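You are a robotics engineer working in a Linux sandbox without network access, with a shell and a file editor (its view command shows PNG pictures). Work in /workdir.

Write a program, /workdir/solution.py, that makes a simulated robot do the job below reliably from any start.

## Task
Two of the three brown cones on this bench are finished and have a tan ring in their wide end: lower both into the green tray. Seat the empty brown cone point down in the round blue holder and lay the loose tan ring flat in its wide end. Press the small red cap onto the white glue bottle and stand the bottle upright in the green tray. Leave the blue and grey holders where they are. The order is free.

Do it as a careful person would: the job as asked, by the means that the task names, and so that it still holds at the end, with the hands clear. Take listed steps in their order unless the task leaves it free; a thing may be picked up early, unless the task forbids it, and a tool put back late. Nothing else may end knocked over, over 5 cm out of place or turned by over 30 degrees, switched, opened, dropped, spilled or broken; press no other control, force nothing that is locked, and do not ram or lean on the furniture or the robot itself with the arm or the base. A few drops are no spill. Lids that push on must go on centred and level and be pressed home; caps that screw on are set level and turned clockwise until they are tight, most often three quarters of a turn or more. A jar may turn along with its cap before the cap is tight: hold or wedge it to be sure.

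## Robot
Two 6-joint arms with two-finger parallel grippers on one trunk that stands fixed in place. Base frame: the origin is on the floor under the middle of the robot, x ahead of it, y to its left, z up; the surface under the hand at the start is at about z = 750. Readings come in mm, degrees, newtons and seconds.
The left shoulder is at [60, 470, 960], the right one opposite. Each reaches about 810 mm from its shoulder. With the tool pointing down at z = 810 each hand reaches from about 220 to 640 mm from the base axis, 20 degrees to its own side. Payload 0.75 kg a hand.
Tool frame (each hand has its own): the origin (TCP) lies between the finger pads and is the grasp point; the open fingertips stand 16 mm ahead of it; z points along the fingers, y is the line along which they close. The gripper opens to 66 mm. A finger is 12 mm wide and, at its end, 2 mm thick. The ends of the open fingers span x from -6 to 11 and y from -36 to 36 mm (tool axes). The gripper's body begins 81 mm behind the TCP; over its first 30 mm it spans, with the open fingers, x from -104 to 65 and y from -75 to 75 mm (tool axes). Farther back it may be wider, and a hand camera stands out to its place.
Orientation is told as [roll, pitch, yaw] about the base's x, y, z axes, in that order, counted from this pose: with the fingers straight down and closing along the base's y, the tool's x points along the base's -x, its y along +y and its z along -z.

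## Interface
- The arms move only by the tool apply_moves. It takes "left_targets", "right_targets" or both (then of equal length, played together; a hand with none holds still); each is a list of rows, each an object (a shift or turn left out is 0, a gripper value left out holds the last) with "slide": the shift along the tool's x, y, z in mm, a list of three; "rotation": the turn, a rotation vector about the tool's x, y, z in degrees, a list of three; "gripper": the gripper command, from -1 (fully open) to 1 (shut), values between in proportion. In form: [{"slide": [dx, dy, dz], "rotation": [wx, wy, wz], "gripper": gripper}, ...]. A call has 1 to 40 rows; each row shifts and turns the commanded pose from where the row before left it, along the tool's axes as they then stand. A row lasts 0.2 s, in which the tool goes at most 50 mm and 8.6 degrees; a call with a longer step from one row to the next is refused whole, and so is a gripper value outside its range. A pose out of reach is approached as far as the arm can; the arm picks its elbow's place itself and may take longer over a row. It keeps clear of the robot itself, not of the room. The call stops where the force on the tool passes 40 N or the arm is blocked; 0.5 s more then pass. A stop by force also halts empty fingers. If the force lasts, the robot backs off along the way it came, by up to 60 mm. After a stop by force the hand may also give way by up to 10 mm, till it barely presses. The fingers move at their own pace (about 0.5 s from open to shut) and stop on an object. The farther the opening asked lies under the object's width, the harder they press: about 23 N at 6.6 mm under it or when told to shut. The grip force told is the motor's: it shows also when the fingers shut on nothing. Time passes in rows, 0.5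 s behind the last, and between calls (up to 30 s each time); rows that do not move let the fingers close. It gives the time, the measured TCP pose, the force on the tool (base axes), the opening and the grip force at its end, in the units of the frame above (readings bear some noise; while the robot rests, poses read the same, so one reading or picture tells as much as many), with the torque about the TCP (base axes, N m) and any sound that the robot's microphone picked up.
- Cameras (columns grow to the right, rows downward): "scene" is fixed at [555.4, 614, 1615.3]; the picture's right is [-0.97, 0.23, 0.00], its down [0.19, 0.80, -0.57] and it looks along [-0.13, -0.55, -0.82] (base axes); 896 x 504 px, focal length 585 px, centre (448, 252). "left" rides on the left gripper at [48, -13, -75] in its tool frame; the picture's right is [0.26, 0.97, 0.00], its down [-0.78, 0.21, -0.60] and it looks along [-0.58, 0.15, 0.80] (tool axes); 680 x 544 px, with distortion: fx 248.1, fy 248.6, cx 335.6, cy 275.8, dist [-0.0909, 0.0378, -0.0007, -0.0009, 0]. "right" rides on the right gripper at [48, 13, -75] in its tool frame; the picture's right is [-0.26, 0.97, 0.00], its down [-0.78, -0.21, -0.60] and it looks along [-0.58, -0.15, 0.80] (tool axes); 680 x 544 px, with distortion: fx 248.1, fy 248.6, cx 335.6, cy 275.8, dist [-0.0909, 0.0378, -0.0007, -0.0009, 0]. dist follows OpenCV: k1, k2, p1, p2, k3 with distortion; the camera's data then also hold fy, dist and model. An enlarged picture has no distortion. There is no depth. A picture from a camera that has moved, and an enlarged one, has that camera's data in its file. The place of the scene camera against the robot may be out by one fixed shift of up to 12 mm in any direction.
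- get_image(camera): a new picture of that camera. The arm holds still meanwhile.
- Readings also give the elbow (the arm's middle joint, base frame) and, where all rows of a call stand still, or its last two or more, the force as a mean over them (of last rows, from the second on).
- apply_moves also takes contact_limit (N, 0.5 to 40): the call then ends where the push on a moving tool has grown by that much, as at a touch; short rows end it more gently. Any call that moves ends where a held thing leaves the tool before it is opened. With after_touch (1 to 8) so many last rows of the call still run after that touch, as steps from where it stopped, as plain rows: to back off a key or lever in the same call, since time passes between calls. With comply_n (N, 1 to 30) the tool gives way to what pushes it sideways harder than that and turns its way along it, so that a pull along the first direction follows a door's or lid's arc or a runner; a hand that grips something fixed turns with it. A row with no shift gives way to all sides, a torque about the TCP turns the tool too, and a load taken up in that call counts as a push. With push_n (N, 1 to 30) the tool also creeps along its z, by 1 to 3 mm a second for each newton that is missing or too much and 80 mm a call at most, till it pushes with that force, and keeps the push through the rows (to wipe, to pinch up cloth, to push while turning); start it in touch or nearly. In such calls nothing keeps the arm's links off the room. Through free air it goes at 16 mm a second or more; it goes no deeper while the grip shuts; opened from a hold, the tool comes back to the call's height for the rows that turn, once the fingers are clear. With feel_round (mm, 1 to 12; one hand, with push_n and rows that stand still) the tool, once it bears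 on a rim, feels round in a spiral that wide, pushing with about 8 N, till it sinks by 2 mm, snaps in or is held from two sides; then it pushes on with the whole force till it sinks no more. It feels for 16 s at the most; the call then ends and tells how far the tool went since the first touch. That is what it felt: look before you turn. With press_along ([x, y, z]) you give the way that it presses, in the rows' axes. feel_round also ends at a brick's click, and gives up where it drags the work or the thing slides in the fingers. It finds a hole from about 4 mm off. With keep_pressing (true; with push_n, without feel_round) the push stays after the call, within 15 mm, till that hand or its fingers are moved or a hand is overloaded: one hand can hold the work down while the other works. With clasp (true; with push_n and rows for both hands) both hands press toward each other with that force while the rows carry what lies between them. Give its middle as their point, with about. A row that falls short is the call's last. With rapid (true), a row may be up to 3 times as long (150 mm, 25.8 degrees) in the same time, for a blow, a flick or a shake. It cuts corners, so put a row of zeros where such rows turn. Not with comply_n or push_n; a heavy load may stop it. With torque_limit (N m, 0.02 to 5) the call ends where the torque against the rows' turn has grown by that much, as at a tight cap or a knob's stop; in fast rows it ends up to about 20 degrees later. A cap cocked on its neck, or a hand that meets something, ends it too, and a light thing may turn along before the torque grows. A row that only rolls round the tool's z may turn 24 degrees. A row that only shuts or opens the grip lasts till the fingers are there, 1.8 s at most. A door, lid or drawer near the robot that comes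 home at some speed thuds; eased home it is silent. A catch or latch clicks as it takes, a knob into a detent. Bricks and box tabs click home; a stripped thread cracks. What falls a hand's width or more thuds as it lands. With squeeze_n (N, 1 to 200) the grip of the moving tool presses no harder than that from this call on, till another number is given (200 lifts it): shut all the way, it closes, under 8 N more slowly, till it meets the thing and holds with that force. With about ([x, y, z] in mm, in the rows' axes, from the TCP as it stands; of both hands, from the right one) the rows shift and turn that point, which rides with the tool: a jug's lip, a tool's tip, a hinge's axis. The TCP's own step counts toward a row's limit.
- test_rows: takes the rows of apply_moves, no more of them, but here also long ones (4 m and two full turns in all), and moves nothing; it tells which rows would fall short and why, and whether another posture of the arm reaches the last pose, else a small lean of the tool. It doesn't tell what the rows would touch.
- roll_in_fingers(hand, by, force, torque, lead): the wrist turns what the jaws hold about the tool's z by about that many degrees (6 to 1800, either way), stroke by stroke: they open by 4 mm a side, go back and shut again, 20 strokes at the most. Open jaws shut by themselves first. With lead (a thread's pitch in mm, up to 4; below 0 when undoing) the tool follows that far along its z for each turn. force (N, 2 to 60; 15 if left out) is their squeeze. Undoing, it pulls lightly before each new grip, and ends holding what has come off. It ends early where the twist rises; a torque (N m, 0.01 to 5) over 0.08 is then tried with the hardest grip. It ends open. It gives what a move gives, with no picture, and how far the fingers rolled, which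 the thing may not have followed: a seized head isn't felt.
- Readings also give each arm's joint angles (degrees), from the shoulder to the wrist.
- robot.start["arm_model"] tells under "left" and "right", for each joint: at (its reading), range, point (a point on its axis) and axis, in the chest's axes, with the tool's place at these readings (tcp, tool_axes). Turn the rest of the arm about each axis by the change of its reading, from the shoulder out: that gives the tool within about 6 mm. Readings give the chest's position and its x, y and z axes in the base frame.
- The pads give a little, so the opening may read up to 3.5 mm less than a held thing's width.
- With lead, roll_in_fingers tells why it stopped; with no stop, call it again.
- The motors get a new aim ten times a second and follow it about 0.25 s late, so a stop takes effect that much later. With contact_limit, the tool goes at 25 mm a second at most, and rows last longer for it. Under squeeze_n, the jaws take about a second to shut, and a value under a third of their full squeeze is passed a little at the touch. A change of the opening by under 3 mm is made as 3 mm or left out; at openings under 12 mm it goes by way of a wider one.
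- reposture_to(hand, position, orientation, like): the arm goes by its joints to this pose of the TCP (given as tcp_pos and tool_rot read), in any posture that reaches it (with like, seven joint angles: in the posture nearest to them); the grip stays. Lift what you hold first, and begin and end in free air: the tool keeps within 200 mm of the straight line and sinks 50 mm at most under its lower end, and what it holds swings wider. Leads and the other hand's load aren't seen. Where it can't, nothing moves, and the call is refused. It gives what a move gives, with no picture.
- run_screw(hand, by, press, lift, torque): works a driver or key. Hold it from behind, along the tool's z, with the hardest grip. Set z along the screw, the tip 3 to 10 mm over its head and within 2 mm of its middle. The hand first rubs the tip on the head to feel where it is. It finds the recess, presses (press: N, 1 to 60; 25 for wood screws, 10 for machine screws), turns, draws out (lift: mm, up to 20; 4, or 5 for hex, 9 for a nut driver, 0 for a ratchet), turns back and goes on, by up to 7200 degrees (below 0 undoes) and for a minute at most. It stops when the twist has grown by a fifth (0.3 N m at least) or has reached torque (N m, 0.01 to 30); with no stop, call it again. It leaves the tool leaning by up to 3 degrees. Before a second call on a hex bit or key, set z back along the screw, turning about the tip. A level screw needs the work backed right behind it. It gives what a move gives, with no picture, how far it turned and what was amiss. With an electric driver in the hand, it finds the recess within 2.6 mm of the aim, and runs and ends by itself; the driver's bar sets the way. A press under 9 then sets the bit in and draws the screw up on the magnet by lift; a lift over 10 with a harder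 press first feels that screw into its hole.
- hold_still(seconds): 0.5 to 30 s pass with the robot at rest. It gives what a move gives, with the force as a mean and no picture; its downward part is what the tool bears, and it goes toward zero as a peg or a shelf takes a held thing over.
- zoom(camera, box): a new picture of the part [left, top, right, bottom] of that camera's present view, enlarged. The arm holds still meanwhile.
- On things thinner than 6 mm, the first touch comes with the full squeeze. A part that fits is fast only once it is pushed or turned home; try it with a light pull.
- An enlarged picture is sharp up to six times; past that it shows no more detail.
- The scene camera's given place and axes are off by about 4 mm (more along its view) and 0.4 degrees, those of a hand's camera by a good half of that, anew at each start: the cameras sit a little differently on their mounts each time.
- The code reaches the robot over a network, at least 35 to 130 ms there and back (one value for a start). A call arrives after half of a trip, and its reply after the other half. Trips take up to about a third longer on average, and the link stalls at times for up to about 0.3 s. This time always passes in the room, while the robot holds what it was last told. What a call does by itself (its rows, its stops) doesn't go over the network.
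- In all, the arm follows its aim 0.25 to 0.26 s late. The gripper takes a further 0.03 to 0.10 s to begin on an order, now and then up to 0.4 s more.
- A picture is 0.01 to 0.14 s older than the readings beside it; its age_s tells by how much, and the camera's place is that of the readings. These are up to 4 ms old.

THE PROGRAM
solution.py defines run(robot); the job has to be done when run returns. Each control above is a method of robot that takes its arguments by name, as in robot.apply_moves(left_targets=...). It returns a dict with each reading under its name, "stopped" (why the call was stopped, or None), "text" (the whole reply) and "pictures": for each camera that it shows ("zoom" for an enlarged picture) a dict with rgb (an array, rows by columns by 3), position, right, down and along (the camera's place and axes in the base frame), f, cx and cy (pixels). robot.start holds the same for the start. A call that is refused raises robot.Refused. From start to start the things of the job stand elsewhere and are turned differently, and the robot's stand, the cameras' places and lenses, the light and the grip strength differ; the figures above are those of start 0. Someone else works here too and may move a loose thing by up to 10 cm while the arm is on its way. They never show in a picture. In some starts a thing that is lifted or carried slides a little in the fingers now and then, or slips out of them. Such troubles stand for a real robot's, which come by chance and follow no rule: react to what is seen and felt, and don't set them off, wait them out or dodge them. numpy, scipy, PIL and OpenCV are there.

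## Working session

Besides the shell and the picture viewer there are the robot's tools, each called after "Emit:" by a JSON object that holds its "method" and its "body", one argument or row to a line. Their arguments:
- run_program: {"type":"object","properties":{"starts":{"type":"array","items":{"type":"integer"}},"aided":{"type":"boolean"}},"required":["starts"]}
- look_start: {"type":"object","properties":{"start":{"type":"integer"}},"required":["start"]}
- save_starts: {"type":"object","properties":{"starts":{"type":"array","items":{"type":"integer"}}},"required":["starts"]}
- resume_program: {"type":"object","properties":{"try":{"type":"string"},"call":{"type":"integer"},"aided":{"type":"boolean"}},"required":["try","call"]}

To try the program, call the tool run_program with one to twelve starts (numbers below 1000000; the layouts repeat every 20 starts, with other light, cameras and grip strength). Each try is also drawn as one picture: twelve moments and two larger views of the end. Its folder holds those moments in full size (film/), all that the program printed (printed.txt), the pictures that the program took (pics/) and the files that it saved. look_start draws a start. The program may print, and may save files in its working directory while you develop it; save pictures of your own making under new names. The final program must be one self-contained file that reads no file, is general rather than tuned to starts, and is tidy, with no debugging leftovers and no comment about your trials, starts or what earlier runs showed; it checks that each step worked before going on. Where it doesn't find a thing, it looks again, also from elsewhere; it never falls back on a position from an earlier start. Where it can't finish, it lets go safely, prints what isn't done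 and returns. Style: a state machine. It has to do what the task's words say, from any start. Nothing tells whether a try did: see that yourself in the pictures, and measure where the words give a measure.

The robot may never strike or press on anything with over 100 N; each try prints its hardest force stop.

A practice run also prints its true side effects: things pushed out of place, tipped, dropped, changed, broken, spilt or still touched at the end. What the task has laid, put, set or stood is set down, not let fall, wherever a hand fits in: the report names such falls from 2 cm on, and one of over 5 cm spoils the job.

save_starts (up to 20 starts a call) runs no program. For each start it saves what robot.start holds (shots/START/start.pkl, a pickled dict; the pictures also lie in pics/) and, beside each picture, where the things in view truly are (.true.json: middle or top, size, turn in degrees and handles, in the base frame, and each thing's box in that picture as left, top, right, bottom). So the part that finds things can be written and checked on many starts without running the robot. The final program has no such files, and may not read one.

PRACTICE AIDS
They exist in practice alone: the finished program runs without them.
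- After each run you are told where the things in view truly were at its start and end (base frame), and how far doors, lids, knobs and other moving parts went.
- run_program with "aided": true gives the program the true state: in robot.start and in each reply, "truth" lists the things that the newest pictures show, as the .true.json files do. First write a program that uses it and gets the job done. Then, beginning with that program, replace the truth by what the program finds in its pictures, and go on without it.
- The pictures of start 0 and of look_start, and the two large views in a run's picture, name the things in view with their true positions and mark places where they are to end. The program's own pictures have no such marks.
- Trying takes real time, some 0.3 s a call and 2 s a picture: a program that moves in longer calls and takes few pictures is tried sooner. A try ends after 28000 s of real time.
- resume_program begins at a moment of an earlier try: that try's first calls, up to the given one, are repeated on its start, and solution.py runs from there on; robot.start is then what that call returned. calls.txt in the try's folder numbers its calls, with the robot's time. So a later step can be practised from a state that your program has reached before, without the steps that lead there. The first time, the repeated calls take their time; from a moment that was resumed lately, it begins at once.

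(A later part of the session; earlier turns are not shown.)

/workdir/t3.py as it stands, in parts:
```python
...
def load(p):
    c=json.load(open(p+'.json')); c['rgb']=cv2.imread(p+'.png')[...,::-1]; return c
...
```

```bash
cd /workdir; ls; wc -l src/*.py *.py; cat src/a_geometry.py src/b_shapes.py
```

```text
D1.pkl
E.pkl
base.py
calib.py
dims.py
lib.py
mont.py
pics
runs
shots
solution.py
src
start0
t1.py
t2.py
t3.py
t4.py
t5.py
t6.py
t7.py
t8.py
t9.py
tab.py
   98 src/a_geometry.py
  105 src/b_shapes.py
  296 src/c_vision.py
   41 base.py
   61 calib.py
   33 dims.py
   37 lib.py
   15 mont.py
  104 solution.py
   35 t1.py
   16 t2.py
   21 t3.py
   13 t4.py
   16 t5.py
   39 t6.py
   18 t7.py
   24 t8.py
   18 t9.py
   14 tab.py
 1004 total
import itertools

import cv2
import numpy as np
from scipy.spatial import ConvexHull
from scipy.spatial.transform import Rotation

# ---------------------------------------------------------------- geometry
# Lengths are in mm and angles in degrees. A pose is a 4 x 4 matrix.

BENCH_Z = 750.0
UP = np.array([0.0, 0.0, 1.0])
FINGERS_DOWN = np.diag([-1.0, 1.0, -1.0])


def unit(v):
    return v / np.maximum(np.linalg.norm(v, axis=-1, keepdims=True), 1e-12)


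def wrap(angle, period=360.0):
    return (angle + period / 2) % period - period / 2


def rot_y(angle):
    c, s = np.cos(np.radians(angle)), np.sin(np.radians(angle))
    return np.array([[c, 0, s], [0, 1.0, 0], [-s, 0, c]])


def rot_z(angle):
    c, s = np.cos(np.radians(angle)), np.sin(np.radians(angle))
    return np.array([[c, -s, 0], [s, c, 0], [0, 0, 1.0]])


def from_rotvec(v):
    return cv2.Rodrigues(np.radians(np.asarray(v, float)))[0]


def to_rotvec(R):
    return Rotation.from_matrix(R).as_rotvec(degrees=True)


def pose(position=(0, 0, 0), R=None):
    T = np.eye(4)
    T[:3, 3] = position
    if R is not None:
        T[:3, :3] = R
    return T


def inverse(T):
    return pose(-T[:3, :3].T @ T[:3, 3], T[:3, :3].T)


def apply(T, points):
    return np.asarray(points, float) @ T[:3, :3].T + T[:3, 3]


def shifted(T, shift):
    return pose(T[:3, 3] + shift, T[:3, :3])


def nudged(T, step, pivot=None):
    """T shifted by step[:3] and turned by the rotation vector step[3:] about the pivot."""
    pivot = T[:3, 3] if pivot is None else pivot
    R = from_rotvec(step[3:])
    return pose(pivot + R @ (T[:3, 3] - pivot) + step[:3], R @ T[:3, :3])


def difference(A, B):
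    """The shift and rotation vector that take pose B to pose A."""
    return np.r_[A[:3, 3] - B[:3, 3], to_rotvec(A[:3, :3] @ B[:3, :3].T)]


def between(A, B, mm, degrees):
    """Poses on the straight way from A (left out) to B, in steps no longer than those given."""
    d = difference(B, A)
    n = max(1, int(np.ceil(max(np.linalg.norm(d[:3]) / mm, np.linalg.norm(d[3:]) / degrees))))
    return [nudged(A, d * k / n) for k in range(1, n + 1)]


def bearing(v):
    return np.degrees(np.arctan2(v[1], v[0]))


def tilt(T):
    """How far the pose's z axis leans from the vertical."""
    return np.degrees(np.arccos(np.clip(T[2, 2], -1, 1)))


def level(heading):
    return rot_z(heading)[:, 0]


def aim(heading, dip):
    """Tool axes with the jaws level and the fingers pointing along the heading, dip below level."""
    return rot_z(heading) @ rot_y(dip - 90) @ FINGERS_DOWN


# ---------------------------------------------------------------- shapes
# Each thing is a few convex parts, with its origin under its middle and z along its axis.


class Part:
    """A convex body of one colour."""

    def __init__(self, colour, *loops):
        self.colour = colour
        self.points = np.vstack(loops)
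        hull = ConvexHull(self.points)
        self.planes = np.unique(hull.equations.round(5), axis=0)
        self.centre = (self.points.max(0) + self.points.min(0)) / 2
        self.radius = np.linalg.norm(self.points - self.centre, axis=1).max()
        ends, sides = [], []
        for face, others in enumerate(hull.neighbors):
            for corner, other in enumerate(others):
                if other > face and hull.equations[face, :3] @ hull.equations[other, :3] < 1 - 1e-7:
                    ends.append(self.points[np.delete(hull.simplices[face], corner)])
                    sides.append(hull.equations[[face, other]])
        self.ends, self.sides = np.array(ends), np.array(sides)

    def outline(self, eye):
        """The edges that bound the part as seen from the eye, and their outward directions."""
        facing = self.sides[..., :3] @ eye + self.sides[..., 3] > 0
        rim = facing[:, 0] != facing[:, 1]
        ends = self.ends[rim]
        out = unit(np.cross(ends[:, 0] - eye, ends[:, 1] - eye))
        return ends, out * np.sign(((ends[:, 0] - self.centre) * out).sum(1))[:, None]

    def entry(self, eye, rays):
        """Where each ray from the eye enters the part, in ray lengths; infinite if it misses."""
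        result = np.full(len(rays), np.inf)
        near = np.linalg.norm(np.cross(unit(rays), self.centre - eye), axis=1) < self.radius
        if near.any():
            rate = rays[near] @ self.planes[:, :3].T
            rate[np.abs(rate) < 1e-9] = 1e-9
            t = -(self.planes[:, :3] @ eye + self.planes[:, 3]) / rate
            first, last = np.where(rate < 0, t, 0).max(1), np.where(rate > 0, t, np.inf).min(1)
            result[near] = np.where(first < last, first, np.inf)
        return result

    def gap(self, points):
        """A lower bound of the distance from each point to the part."""
        return (points @ self.planes[:, :3].T + self.planes[:, 3]).max(1)


def loop(radius, z, n=24):
    a = np.arange(n) * 2 * np.pi / n
    return np.c_[radius * np.cos(a), radius * np.sin(a), np.full(n, float(z))]


def rounded(half_x, half_y, corner, z):
    arcs = [np.array([sx * (half_x - corner), sy * (half_y - corner), z]) + corner * level(start + a)
            for sx, sy, start in ((1, 1, 0), (-1, 1, 90), (-1, -1, 180), (1, -1, 270))
            for a in (0, 22.5, 45, 67.5, 90)]
    return np.array(arcs)


def bulged(corner, flat, corner_z, flat_z):
    """A hexagon whose sides bow a little."""
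    corners = loop(corner, corner_z, 6)
    points = []
    for k, t in itertools.product(range(6), (0, 0.25, 0.5, 0.75)):
        bow = (flat - corner * np.cos(np.pi / 6)) * level(60 * k + 30) + (flat_z - corner_z) * UP
        points.append((1 - t) * corners[k] + t * corners[(k + 1) % 6] + 4 * t * (1 - t) * bow)
    return np.array(points)


class Shape:
    """Convex parts, and the two ends of a hole through them if there is one."""

    def __init__(self, parts, hole=None):
        self.parts = parts
        self.hole = Part(parts[0].colour, *hole) if hole else None
        self.hole_ends = hole
        self.points = np.vstack([part.points for part in parts])
        self.height = self.points[:, 2].max()


class Thing:
    """A shape at a pose. Its slack says how far a fit may shift and turn it (base axes)."""

    def __init__(self, name, shape, T, slack=None):
        self.name, self.shape, self.T = name, shape, T
        self.slack = slack
        self.quality = 0.0
        self.seen = 0.0

    @property
    def position(self):
        return self.T[:3, 3]

    @property
    def middle(self):
        return apply(self.T, self.shape.height / 2 * UP)

    @property
    def yaw(self):
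        return bearing(self.T[:3, 0])

    def at(self, T, slack=None):
        return Thing(self.name, self.shape, T, slack)
```

```bash
cd /workdir; cat src/c_vision.py; cat dims.py lib.py
```

```text
# ---------------------------------------------------------------- vision

# Ranges of log(red / green), log(blue / green) and log brightness, all against the bench top.
COLOURS = {
    "brown": ((0.16, 0.95), (-0.28, 0.35), (-3.4, -0.45)),
    "tan": ((0.10, 0.55), (-0.85, -0.13), (-1.9, 0.35)),
    "blue": ((-1.2, -0.14), (0.25, 1.1), (-2.6, 0.2)),
    "green": ((-1.5, -0.30), (-0.55, 0.02), (-2.6, 0.4)),
    "red": ((0.85, 3.0), (-0.5, 0.6), (-3.0, 0.0)),
    "grey": ((-0.2, 0.08), (-0.03, 0.25), (-1.7, -0.15)),
    "white": ((-0.12, 0.16), (-0.06, 0.28), (-1.0, 0.7)),
    "black": ((-0.35, 0.2), (-0.3, 0.5), (-5.0, -0.9)),
}
COLOUR_SOFTNESS = (0.07, 0.07, 0.3)


def sample(image, uv):
    uv = np.asarray(uv, np.float32)
    flat = uv.reshape(len(uv), -1, 2)
    values = cv2.remap(image, flat, None, cv2.INTER_LINEAR, borderMode=cv2.BORDER_REPLICATE)
    return values.reshape(uv.shape[:-1] + image.shape[2:])


def bench_colour(rgb):
    """The colour of the pale bench top, which fills much of any overview."""
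    pixels = cv2.blur(rgb, (5, 5))[::3, ::3].reshape(-1, 3).astype(float) + 1
    tint = np.log(pixels / pixels[:, 1:2])
    pale = ((np.abs(tint[:, 0]) < 0.2) & (np.abs(tint[:, 2] + 0.08) < 0.25)
            & (pixels[:, 1] > 90) & (pixels.max(1) < 235))
    if pale.sum() < 200:
        return np.array([160.0, 165.0, 150.0])
    return np.exp(np.median(tint[pale], axis=0)) * np.percentile(pixels[pale, 1], 60)


class View:
    """A picture with its camera. Blinds are things that only hide others."""

    def __init__(self, picture, white):
        self.rgb = picture["rgb"]
        axes = np.c_[picture["right"], picture["down"], picture["along"]]
        self.T = pose(picture["position"], Rotation.from_matrix(axes).as_matrix())
        self.f = np.array([picture["f"], picture.get("fy", picture["f"])])
        self.c = np.array([picture["cx"], picture["cy"]])
        self.dist = np.array(picture.get("dist", np.zeros(5)), float)
        self.size = np.array(self.rgb.shape[1::-1])
        self.blinds = []
        self.pivot = None
        balanced = (cv2.GaussianBlur(self.rgb.astype(np.float32), (0, 0), 0.7) + 1.5) / white.astype(np.float32)
        self.tone = np.sqrt(balanced)
        logs = np.log(balanced)
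        self.features = (logs[..., 0] - logs[..., 1], logs[..., 2] - logs[..., 1], logs[..., 1])
        self.maps = {}

    @property
    def eye(self):
        return self.T[:3, 3]

    def likeness(self, colour, blur=0):
        """For each pixel, from 0 to 1, how well it fits the colour."""
        if (colour, blur) not in self.maps:
            if blur:
                result = cv2.GaussianBlur(self.likeness(colour), (0, 0), blur)
            else:
                result = np.ones(self.rgb.shape[:2], np.float32)
                for value, (low, high), soft in zip(self.features, COLOURS[colour], COLOUR_SOFTNESS):
                    result *= np.clip(np.minimum(value - low, high - value) / soft + 0.5, 0, 1)
            self.maps[colour, blur] = result
        return self.maps[colour, blur]

    def project(self, points):
        """Pixels of the points, and which of them lie in the picture."""
        q = (points - self.eye) @ self.T[:3, :3]
        xy = q[..., :2] / np.maximum(q[..., 2:], 1.0)
        r2 = (xy ** 2).sum(-1, keepdims=True)
        k1, k2, p1, p2 = self.dist[:4]
        near = np.minimum(r2, 3.0)
        skew = 2 * xy[..., :1] * xy[..., 1:] * [p1, p2] + (r2 + 2 * xy ** 2) * [p2, p1]
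        uv = (xy * (1 + k1 * near + k2 * near ** 2) + skew) * self.f + self.c
        inside = (q[..., 2] > 10) & (r2[..., 0] < 3.0) & ((uv > 3) & (uv < self.size - 4)).all(-1)
        return uv, inside

    def rays(self, uv):
        K = np.array([[self.f[0], 0, self.c[0]], [0, self.f[1], self.c[1]], [0, 0, 1]])
        xy = cv2.undistortPoints(np.array(uv, float).reshape(-1, 1, 2), K, self.dist)[:, 0]
        return np.c_[xy, np.ones(len(xy))] @ self.T[:3, :3].T

    def on_level(self, uv, z):
        rays = self.rays(uv)
        return self.eye + rays * ((z - self.eye[2]) / np.minimum(rays[:, 2], -1e-3))[:, None]


def spread(ends, out, spacing):
    """Evenly spaced points on the edges, each with its edge's outward direction."""
    reach = np.r_[0, np.cumsum(np.linalg.norm(ends[:, 1] - ends[:, 0], axis=1))]
    n = int(np.clip(reach[-1] / spacing, 8, 160))
    at = (np.arange(n) + 0.5) * reach[-1] / n
    k = np.searchsorted(reach, at) - 1
    t = ((at - reach[k]) / (reach[k + 1] - reach[k]))[:, None]
    return ends[k, 0] * (1 - t) + ends[k, 1] * t, out[k]


def hole_edges(shape, eye, spacing):
    """Points round the clear opening of a hole, with directions into the opening."""
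    points, outs = [], []
    for rim, other in (shape.hole_ends, shape.hole_ends[::-1]):
        ends = np.stack([rim, np.roll(rim, -1, axis=0)], axis=1)
        out = unit(np.cross(ends[:, 0] - eye, ends[:, 1] - eye))
        out *= np.sign(((rim.mean(0) - rim) * out).sum(1))[:, None]
        p, out = spread(ends, out, spacing / 2)
        across = eye + (p - eye) * (other[0, 2] - eye[2]) / (rim[0, 2] - eye[2] + 1e-9)
        clear = np.linalg.norm(across[:, :2], axis=1) < np.linalg.norm(other[0, :2])
        points.append(p[clear])
        outs.append(out[clear])
    return np.vstack(points), np.vstack(outs)


class Outline:
    """Points on a thing's outline that the view should show, given what else is there."""

    def __init__(self, view, thing, others=()):
        self.colour = thing.shape.parts[0].colour
        eye = apply(inverse(thing.T), view.eye)
        pixel = np.linalg.norm(thing.middle - view.eye) / view.f[0]
        spacing = max(2.5 * pixel, 1.0)
        points, outs = [], []
        for part in thing.shape.parts:
            ends, out = part.outline(eye)
            if len(ends):
                p, out = spread(ends, out, spacing)
                free = np.ones(len(p), bool)
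                for other in thing.shape.parts:
                    if other is not part:
                        free &= np.isinf(other.entry(eye, p + 0.3 * out - eye))
                points.append(p[free])
                outs.append(out[free])
        if thing.shape.hole:
            p, out = hole_edges(thing.shape, eye, spacing)
            points.append(p)
            outs.append(out)
        points = apply(thing.T, np.vstack(points + [np.zeros((0, 3))]))
        outs = np.vstack(outs + [np.zeros((0, 3))]) @ thing.T[:3, :3].T
        self.total = max(len(points), 1)
        keep = view.project(points)[1]
        points, outs = points[keep], outs[keep]
        self.points, self.outs = points, outs
        self.keep(~self.hidden(view, [o for o in itertools.chain(others, view.blinds) if o is not thing]))
        self.uv = view.project(self.points)[0]
        self.slope = np.stack([view.project(self.points + 0.1 * e)[0] - self.uv for e in np.eye(3)], -1) / 0.1
        along = np.einsum("nij,nj->ni", self.slope, np.cross(self.outs, unit(self.points - view.eye)))
        normal = unit(along[:, ::-1] * [1, -1])
        self.normal = normal * np.sign(np.einsum("ni,nij,nj->n", normal, self.slope, self.outs))[:, None]
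        self.pull = np.einsum("ni,nij->nj", self.normal, self.slope)
        self.count = len(self.points)

    def keep(self, which):
        self.points, self.outs = self.points[which], self.outs[which]

    def hidden(self, view, others):
        hidden = np.zeros(len(self.points), bool)
        margin = 2.0 * np.linalg.norm(self.points - view.eye, axis=1, keepdims=True) / view.f[0] * self.outs
        probes = np.vstack([self.points + margin, self.points - margin])
        for other in others:
            back = inverse(other.T)
            eye = apply(back, view.eye)
            rays = apply(back, probes) - eye
            for part in other.shape.parts:
                limit = np.inf if part.colour == self.colour else 1.0
                hidden |= (part.entry(eye, rays) < limit).reshape(2, -1).any(0)
        return hidden

    def strengths(self, view, reach):
        """Offsets along the normals, and how much the picture looks like this edge at each."""
        offsets = np.arange(-reach - 3, reach + 3.1, 0.5)
        uv = self.uv[:, None] + offsets[:, None] * self.normal[:, None]
        sideways = self.normal[:, None, ::-1] * [1, -1]
        tone = sum(sample(view.tone, uv + k * sideways) for k in (-1, 0, 1)) / 3
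        like = sample(view.likeness(self.colour), uv)
        step = np.linalg.norm(tone[:, 7:-5] - tone[:, 5:-7], axis=-1)
        inner = np.maximum(like[:, 2:-10], like[:, :-12])
        outer = np.minimum(like[:, 10:-2], like[:, 12:])
        if self.colour in ("white", "grey"):
            trust = 0.25 + 0.75 * inner
        else:
            trust = inner * (1 - 0.85 * outer)
        return offsets[6:-6], step, trust

    def measure(self, view, reach):
        """How far outward the true edge lies at each point, and how sure that is."""
        offsets, step, trust = self.strengths(view, reach)
        peak = (step[:, 1:-1] >= step[:, :-2]) & (step[:, 1:-1] > step[:, 2:])
        faint = 0.02 if self.colour in ("white", "grey") else 0.04
        worth = (trust * step ** 2 / (step ** 2 + faint ** 2))[:, 1:-1] * peak
        liking = worth * (step[:, 1:-1] + 0.02) ** 0.3 * np.exp(-0.5 * (offsets[1:-1] / reach) ** 2)
        best, rows = liking.argmax(1), np.arange(self.count)
        before, at, after = (step[rows, best + k] for k in range(3))
        shift = 0.5 * (after - before) / np.maximum(2 * at - before - after, 1e-6)
        return offsets[best + 1] + 0.5 * np.clip(shift, -0.5, 0.5), worth[rows, best]

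    def levers(self, pivot):
        """How each point moves along its normal when the thing is nudged about the pivot."""
        return np.c_[self.pull, np.radians(np.cross(self.points - pivot, self.pull))]


def judge(view, thing, others=()):
    """Sets which share of the thing's outline is in sight, and how well the picture bears it out."""
    outline = Outline(view, thing, others)
    thing.seen, thing.quality = outline.count / outline.total, 0.0
    if outline.count >= 6:
        offset, worth = outline.measure(view, 4)
        allowed = 1.0 + 0.5 * np.linalg.norm(outline.pull, axis=1)
        thing.quality = float(np.mean(np.minimum(1.5 * worth, 1) * np.exp(-(offset / allowed) ** 4)))
    return thing.quality


def fit(view, things, others=(), camera_slack=None, reaches=(8, 5, 3, 3)):
    """Moves the things, and the camera, within their slack until their outlines meet the edges."""
    movers = [t for t in things if t.slack is not None] + ([view] if camera_slack is not None else [])
    slack = np.concatenate([camera_slack if m is view else m.slack for m in movers]) + 1e-6
    moved = np.zeros(len(slack))
    everything = list(things) + [o for o in others if o not in things]
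    for reach in reaches:
        rows, offsets, worths, noises = [], [], [], []
        for thing in things:
            outline = Outline(view, thing, everything)
            if outline.count < 6:
                continue
            offset, worth = outline.measure(view, reach)
            row = np.zeros((outline.count, len(movers), 6))
            if thing.slack is not None:
                row[:, movers.index(thing)] = outline.levers(thing.middle)
            if camera_slack is not None:
                row[:, -1] = -outline.levers(view.eye if view.pivot is None else view.pivot)
            rows.append(row.reshape(outline.count, -1) * slack)
            offsets.append(offset)
            worths.append(worth * min(1.0, 30.0 / outline.count))
            noises.append(0.4 + 0.2 * np.linalg.norm(outline.pull, axis=1))
        if not rows:
            break
        J, offset, worth, noise = (np.concatenate(x) for x in (rows, offsets, worths, noises))
        step = np.zeros(len(slack))
        for width in (reach, reach / 2, reach / 3, reach / 4):
            weight = worth / noise ** 2 / (1 + ((offset - J @ step) / np.maximum(width, noise)) ** 2) ** 2
            step = np.linalg.solve(J.T @ (J * weight[:, None]) + np.eye(len(slack)), J.T @ (weight * offset) - moved)
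        moved += step
        for mover, change in zip(movers, (step * slack).reshape(-1, 6)):
            mover.T = nudged(mover.T, change, view.pivot if mover is view else mover.middle)
            if mover is view:
                for blind in view.blinds:
                    blind.T = nudged(blind.T, change, view.pivot)
                view.pivot = None if view.pivot is None else view.pivot + change[:3]
    for thing in things:
        judge(view, thing, everything)


def search(view, things, others, slack, pivot, blurs=(8, 5, 3, 2, 2)):
    """The common nudge of the things, within the slack, that best lays them on their colours."""
    everything = list(things) + [o for o in others if o not in things]
    outlines = [o for o in (Outline(view, t, everything) for t in things) if o.count >= 6]
    mean, scatter = np.zeros(6), np.eye(6) * 1.2
    if not outlines:
        return mean
    random = np.random.default_rng(0)
    for blur in blurs:
        tries = mean + random.standard_normal((1200, 6)) @ scatter.T
        tries[0] = mean
        steps = tries * slack
        turns = Rotation.from_rotvec(steps[:, 3:], degrees=True).as_matrix()
        score = -0.01 * (tries ** 2).sum(1)
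        for outline in outlines:
            some = slice(None, None, max(1, outline.count // 40))
            points = (outline.points[some] - pivot) @ turns.transpose(0, 2, 1) + pivot + steps[:, None, :3]
            uv, inside = view.project(points)
            like, depth = view.likeness(outline.colour, blur), 0.8 * blur * outline.normal[some]
            contrast = (sample(like, uv - depth) - sample(like, uv + depth)) * inside
            score = score + contrast.mean(1) * min(1.0, outline.count / 40)
        best = tries[np.argsort(-score)[:40]]
        mean = best[:10].mean(0)
        scatter = 1.2 * np.linalg.cholesky(np.cov(best.T) + 1e-4 * np.eye(6))
    return mean * slack


def move_camera(view, change):
    """Nudges the camera and what rides with it."""
    pivot = view.eye if view.pivot is None else view.pivot
    for mover in [view] + view.blinds:
        mover.T = nudged(mover.T, change, pivot)
    view.pivot = None if view.pivot is None else view.pivot + change[:3]


def align(view, things, others, slack):
    """Brings the camera roughly to where the things fall on their colours."""
    pivot = view.eye if view.pivot is None else view.pivot
    step = search(view, things, others, slack, pivot)
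    move_camera(view, np.r_[-from_rotvec(-step[3:]) @ step[:3], -step[3:]])


from lib import *
D=dict(cR=39.5,cH=98.5,cr=2.4,cz=0.0, hB=40,hb=7,h1=28.8,h2=27.8,hH=52,
 tX=125,tY=150,tC=15,tH=50,tL=45,tx=113,ty=138,tc=12,
 rC=32.5,rF=29.3,rZ=15,rFz=15.5,rT=2.5,rb=13,rh=7.7,rhz=3,
 k0=6.3,k1=6.3,kz1=10,k2=5.0,kz2=31,k3=2.8,kH=34,
 bX=17,bY=11,bC=9,bz=42,bX2=14,bY2=9.8,bz2=52,bN=6.5,bz3=61,cl=7.6,cz0=63,cz1=72,n0=4.0,nz0=77,n1=1.2,bH=108)
def build(D):
    g=type('g',(),D)
    top=bulged(g.rC,g.rF,g.rZ,g.rFz)
    return dict(
     cone=Shape([Part('brown',loop(g.cr,g.cz,6),loop(g.cR,g.cH,6))]),
     blue=Shape([Part('blue',loop(g.hB,0,32),loop(g.hB,g.hb,32)),Part('blue',loop(g.h1,g.hb,32),loop(g.h2,g.hH,32))]),
     grey=Shape([Part('grey',loop(g.hB,0,32),loop(g.hB,g.hb,32)),Part('grey',loop(g.h1,g.hb,32),loop(g.h2,g.hH,32))]),
     tray=Shape([Part('green',rounded(g.tX,g.tY,g.tC,g.tH),rounded(g.tX,g.tY,g.tC,g.tL)),Part('green',rounded(g.tx,g.ty,g.tc,0),rounded(g.tx+4,g.ty+4,g.tc,g.tL))]),
     ring=Shape([Part('tan',top,top-[0,0,g.rT],loop(g.rb,0))],hole=(loop(g.rh,0),loop(g.rh,g.rhz))),
     cap=Shape([Part('red',loop(g.k0,0,16),loop(g.k1,g.kz1,16),loop(g.k2,g.kz2,16),loop(g.k3,g.kH,16))]),
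     bottle=Shape([Part('white',rounded(g.bX-1.5,g.bY-1.5,g.bC-1.5,0),rounded(g.bX,g.bY,g.bC,3),rounded(g.bX,g.bY,g.bC,g.bz),rounded(g.bX2,g.bY2,g.bC-.5,g.bz2),loop(g.bN,g.bz3,16)),
                   Part('white',loop(g.cl,g.cz0,16),loop(g.cl,g.cz1,16),loop(g.n0,g.nz0,16)),Part('white',loop(g.n0,g.nz0,12),loop(g.n1,g.bH,12))]))
def finger(side):
    blade=np.array([[x,y,16.3] for x in(-0.7,9.0) for y in(0,1.6)]+[[-16.5,4.1,-30],[21.4,4.1,-30],[17.6,24,-30],[-8,24,-30]])
    root=np.array([[-15.5,3,-26],[21.5,3,-26],[20,24,-26],[20,60,-34],[31,3,-42],[31,60,-42],[35,3,-56],[35,60,-56],[-28,4,-52],[-20,60,-52],[-28,4,-81],[35,3,-81],[35,60,-81],[-20,60,-81]])
    return Shape([Part('black',blade*[1,side,1])]),Shape([Part('black',root*[1,side,1])])
FING={s:finger(s) for s in(1,-1)}
BAR=Shape([Part('black',np.array([[x,y,z] for x in(-104,15) for y in(-75,75) for z in(-66,-110)]))])
NOM={'left':np.array([[0.2561, -0.7758, -0.5766, 47.8], [0.9666, 0.2056, 0.1527, -12.5], [0.0, -0.5965, 0.8026, -74.6], [0,0,0,1.]]),
 'right':np.array([[-0.2561, -0.7758, -0.5766, 47.8], [0.9666, -0.2056, -0.1527, 12.5], [0.0, -0.5965, 0.8026, -74.6], [0,0,0,1.]])}
for k in NOM: NOM[k][:3,:3]=Rotation.from_matrix(NOM[k][:3,:3]).as_matrix()
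def hand_things(T,op):
    return [Thing('blade',FING[s][0],T@pose([0,s*op/2,0])) for s in(1,-1)],[Thing('root',FING[s][1],T@pose([0,s*op/2,0])) for s in(1,-1)]+[Thing('bar',BAR,T)]
def mount(h,p,white,op=66):
    v=View(p,white); v.T=NOM[h].copy(); b,r=hand_things(np.eye(4),op)
    fit(v,b,r[:2],camera_slack=np.array([8]*3+[.2]*3),reaches=(20,12,8,5,3,3))
    return v.T
import glob,json,pickle
for _f in ['a_geometry','b_shapes','c_vision']:
    exec(compile(open(f'/workdir/src/{_f}.py').read(),_f,'exec'))
np.set_printoptions(precision=2,suppress=True,linewidth=170)
def loadpic(p):
    c=json.load(open(p+'.json')); c['rgb']=np.ascontiguousarray(cv2.imread(p+'.png')[...,::-1]); return c
def draw(view,things,others=(),s=1,crop=None):
    im=cv2.resize((255*(view.rgb/255.)**0.8).astype(np.uint8),None,fx=s,fy=s,interpolation=cv2.INTER_CUBIC)
    for t in things:
        o=Outline(view,t,list(things)+list(others))
        if o.count<1: continue
        off,w=o.measure(view,4)
        for uv,d,ww in zip(o.uv,off,w):
            col=(0,255,0) if ww>0.4 and abs(d)<1.5 else (255,0,255)
            x,y=np.round((uv+0.5)*s-0.5).astype(int); im[max(y,0):y+1+(s>1),max(x,0):x+1+(s>1)]=col
    return im
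def truth_things(s,S):
    th={}
    for c in ['scene','left','right']:
        for t in json.load(open(f'/workdir/shots/{s}/pics/000_{c}.true.json'))['things']:
            th[(t['name'],tuple(t.get('centre',t.get('top'))))]=t
    out=[]; by=[t['top'][1] for t in th.values() if t['name']=='blue cone holder'][0]
    for t in th.values():
        if 'centre' not in t: continue
        n={'finished cone':'cone','brown cone':'cone','green packing tray':'tray','tan ring':'ring','glue bottle':'bottle','glue bottle cap':'cap'}.get(t['name'])
        if n is None: continue
        T=pose([*t['centre'][:2],t['foot_top_z'][0]],rot_z(t['yaw']))
        out.append(Thing(t['name'],S[n],T))
        if t['name']=='finished cone':
            h='blue' if t['centre'][1]==by else 'grey'
            out.append(Thing(h,S[h],pose([*t['centre'][:2],750])))
    return out
def tile(ims,cols,path):
    h=max(i.shape[0] for i in ims);w=max(i.shape[1] for i in ims)
    W=np.zeros((h*((len(ims)+cols-1)//cols),w*cols,3),np.uint8)
    for k,i in enumerate(ims): W[(k//cols)*h:(k//cols)*h+i.shape[0],(k%cols)*w:(k%cols)*w+i.shape[1]]=i
    cv2.imwrite(path,W[...,::-1])
```

```bash
cd /workdir; cat base.py; cat t9.py; cat t8.py; timeout 20 python -c "
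import pickle
print(pickle.load(open('D1.pkl','rb')))"
```

```text
import numpy as np, pickle, time
from scipy.spatial.transform import Rotation as Rot
R0=np.diag([-1.,1.,-1.])
def rpy2R(a): return Rot.from_euler('xyz',a,degrees=True).as_matrix()@R0
def R2rpy(R): return Rot.from_matrix(R@R0).as_euler('xyz',degrees=True)
def tool(head,elev,roll=0):
    return Rot.from_euler('z',head,degrees=True).as_matrix()@Rot.from_euler('y',elev-90,degrees=True).as_matrix()@R0@Rot.from_euler('z',roll,degrees=True).as_matrix()
def rows_between(p0,Ra,p1,Rb,step=35,ang=7,n=None):
    rv=Rot.from_matrix(Ra.T@Rb).as_rotvec()
    if n is None: n=max(1,int(np.ceil(max(np.linalg.norm(p1-p0)/step,np.degrees(np.linalg.norm(rv))/ang))))
    rows=[];R=Ra
    for i in range(n):
        rows.append({'slide':list(map(float,R.T@(p1-p0)/n)),'rotation':list(map(float,np.degrees(rv)/n))})
        R=R@Rot.from_rotvec(rv/n).as_matrix()
    return rows
def Rz(a): a=np.radians(a); c,s=np.cos(a),np.sin(a); return np.array([[c,-s,0],[s,c,0],[0,0,1.]])
def Ry(a): a=np.radians(a); c,s=np.cos(a),np.sin(a); return np.array([[c,0,s],[0,1.,0],[-s,0,c]])
SH={'left':np.array([60,470,960.]),'right':np.array([60,-470,960.])}
SG={'left':-1,'right':1}
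def fk(h,q):
    s=SG[h]; A=Rz(s*q[0])@Ry(q[1]); e=SH[h]+A@[59.55,0,300]; B=A@Ry(q[2]); w=e+B@[0,0,300]
    R=B@Rz(s*q[3])@Ry(q[4])@Rz(s*q[5])
    return w+R@[0,0,199.8],R
def ik(h,p,R,flip=False):
    s=SG[h]; w=p-R@[0,0,199.8]-SH[h]
    a=np.degrees(np.arctan2(w[1],w[0])); r=np.hypot(w[0],w[1]); D=np.hypot(r,w[2])
    L=np.hypot(59.55,300); off=np.degrees(np.arctan2(59.55,300))
    c=(D*D-L*L-9e4)/(2*L*300)
    if abs(c)>1: return None
    b=np.arccos(c); q3=np.degrees(b)+off
    q2=np.degrees(np.arctan2(r,w[2])-np.arctan2(300*np.sin(b),L+300*np.cos(b)))-off
    W=(Rz(a)@Ry(q2+q3)).T@R
    k=-1 if flip else 1
    q5=k*np.degrees(np.arccos(np.clip(W[2,2],-1,1)))
    q4=np.degrees(np.arctan2(k*W[1,2],k*W[0,2])); q6=np.degrees(np.arctan2(k*W[2,1],-k*W[2,0]))
    return np.array([s*a,q2,q3,s*q4,q5,s*q6])
def ik_near(h,p,R,q0):
    c=[q for q in (ik(h,p,R),ik(h,p,R,True)) if q is not None]
    return min(c,key=lambda q:np.abs(q-q0).sum()) if c else None
def q6(r,h): return np.array(r[h+'_joint angles'])[[0,1,3,4,5,6]]
def q7(q): return [float(x) for x in (q[0],q[1],0,q[2],q[3],q[4],q[5])]
from lib import *
import base
E_=pickle.load(open('E.pkl','rb'))
def feats(h,q):
    s=base.SG[h]; A0=rot_z(s*q[0]); A=A0@rot_y(q[1]); sh=base.SH[h]; e=sh+A@[59.55,0,300]; B=A@rot_y(q[2]); w=e+B@[0,0,300]
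    C=B@rot_z(s*q[3]); R=C@rot_y(q[4])@rot_z(s*q[5]); p=w+R@[0,0,199.8]
    def tw(ax,pt): return np.r_[np.radians(np.cross(ax,p-pt)),ax]
    J=[tw(UP,sh),tw(A0[:,1],sh),tw(A0[:,1],e),tw(B[:,2],w),tw(C[:,1],w),tw(R[:,2],w)]
    J+=[np.r_[x,0,0,0] for x in np.eye(3)]+[tw(np.eye(3)[0],sh),tw(np.eye(3)[1],sh)]
    J+=[np.r_[R[:,k],0,0,0] for k in range(3)]+[tw(R[:,0],p),tw(R[:,1],p)]
    return np.array(J).T
for key,s in (('start10',10),('start5',5)):
    rows=[x for x in E_ if x['run'].endswith(key) and x['h']=='left' and x['f'][-12:-9] not in(['013','018','037','075','095','113','121','137','145'] if s==10 else ['042','064','032','035','038','041','018'])]
    J=np.array([feats('left',x['q']) for x in rows]); e=np.array([difference(x['Tt'],x['Tr']) for x in rows]); w=np.array([1,1,1,3,3,3.])
    for name,idx in (('joints',range(6)),('joints+shift',range(9)),('joints+base',range(11)),('all',range(16))):
        idx=list(idx); A=(J[:,:,idx]*w[:,None]).reshape(-1,len(idx)); b=(e*w).ravel()
        x=np.linalg.solve(A.T@A+0.02*np.eye(len(idx)),A.T@b); r=e-J[:,:,idx]@x
        print(key,len(rows),name,x.round(1),'res',r.std(0).round(2))
from calib import *
import base,os
D=pickle.load(open('D1.pkl','rb')); D.update(k0=6.2,k1=6.2,k2=4.9,k3=2.8,kH=33,kz2=30,rb=14,rT=2.5,rhz=3,cz=1)
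S=build(D); views=[]; ims=[]
for run,s in (('005_start10',10),('005_start5',5),('005_start7',7),('003_start5',5)):
    d=pickle.load(open(f'shots/{s}/start.pkl','rb'))
    for h in ('left','right'):
        white=bench_colour(d['pictures'][h]['rgb']); M=mount(h,d['pictures'][h],white)
        for f in sorted(glob.glob(f'runs/{run}/pics/*_{h}.png')):
            v=View(loadpic(f[:-4]),white); Tr=v.T@inverse(NOM[h]); v.T=Tr@M; v.pivot=Tr[:3,3].copy()
            b,r=hand_things(Tr,66); v.blinds=b+r; T0=v.T
            th=truth_things(s,S)
            for t in th: t.key=[k for k in S if S[k] is t.shape][0]
            sl=np.array([7,7,7,3,3,3.])
            for k in range(2): align(v,[t for t in th if t.name not in('glue bottle','grey')],th,sl/(1+k))
            fit(v,th,camera_slack=sl,reaches=(10,8,5,3,3))
            Tt=v.T@inverse(M); e=difference(Tt,Tr); q=base.ik_near(h,Tr[:3,3],Tr[:3,:3],np.zeros(6))
            Q=np.average([t.quality for t in th],weights=[t.seen+1e-6 for t in th])
            print(run[4:],h[0],os.path.basename(f)[:3],q.round().astype(int),e[:3].round(1),'rot tool',(Tr[:3,:3].T@e[3:]).round(1),'base',e[3:].round(1),'Q %.2f %.1f'%(Q,sum(t.seen for t in th)))
            if Q>0.6: views.append(dict(view=v,things=th,slack=sl,T0=T0,p0=Tr[:3,3],Tr=Tr,M=M,h=h,run=run,q=q,f=f))
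            if os.path.basename(f)[:3] in('013','121','137') : ims.append(draw(v,th))
for V in views: V['view'].maps={}
pickle.dump([dict(Tr=V['Tr'],Tt=V['view'].T@inverse(V['M']),M=V['M'],h=V['h'],run=V['run'],q=V['q'],f=V['f']) for V in views],open('E.pkl','wb'))
tile(ims[:3],3,'pics/m.png')
{'cR': 39.87, 'cH': 97.34, 'cr': 2.96, 'cz': 2.23, 'hB': 39.84, 'hb': 5.98, 'h1': 28.48, 'h2': 27.45, 'hH': 49.93, 'tX': 129.8, 'tY': 154.8, 'tC': 20.33, 'tH': 49.23, 'tL': 44.85, 'tx': 113.0, 'ty': 142.72, 'tc': 11.55, 'rC': 32.23, 'rF': 29.37, 'rZ': 15.21, 'rFz': 14.72, 'rT': 1.27, 'rb': 17.69, 'rh': 7.69, 'rhz': 2.01, 'k0': 5.97, 'k1': 5.65, 'kz1': 10, 'k2': 4.55, 'kz2': 31, 'k3': 5.19, 'kH': 30.95, 'bX': 16.82, 'bY': 10.9, 'bC': 12.1, 'bz': 42, 'bX2': 15.31, 'bY2': 9.77, 'bz2': 52, 'bN': 6.79, 'bz3': 61, 'cl': 7.63, 'cz0': 63, 'cz1': 72, 'n0': 3.75, 'nz0': 77, 'n1': 1.15, 'bH': 108.26}
```

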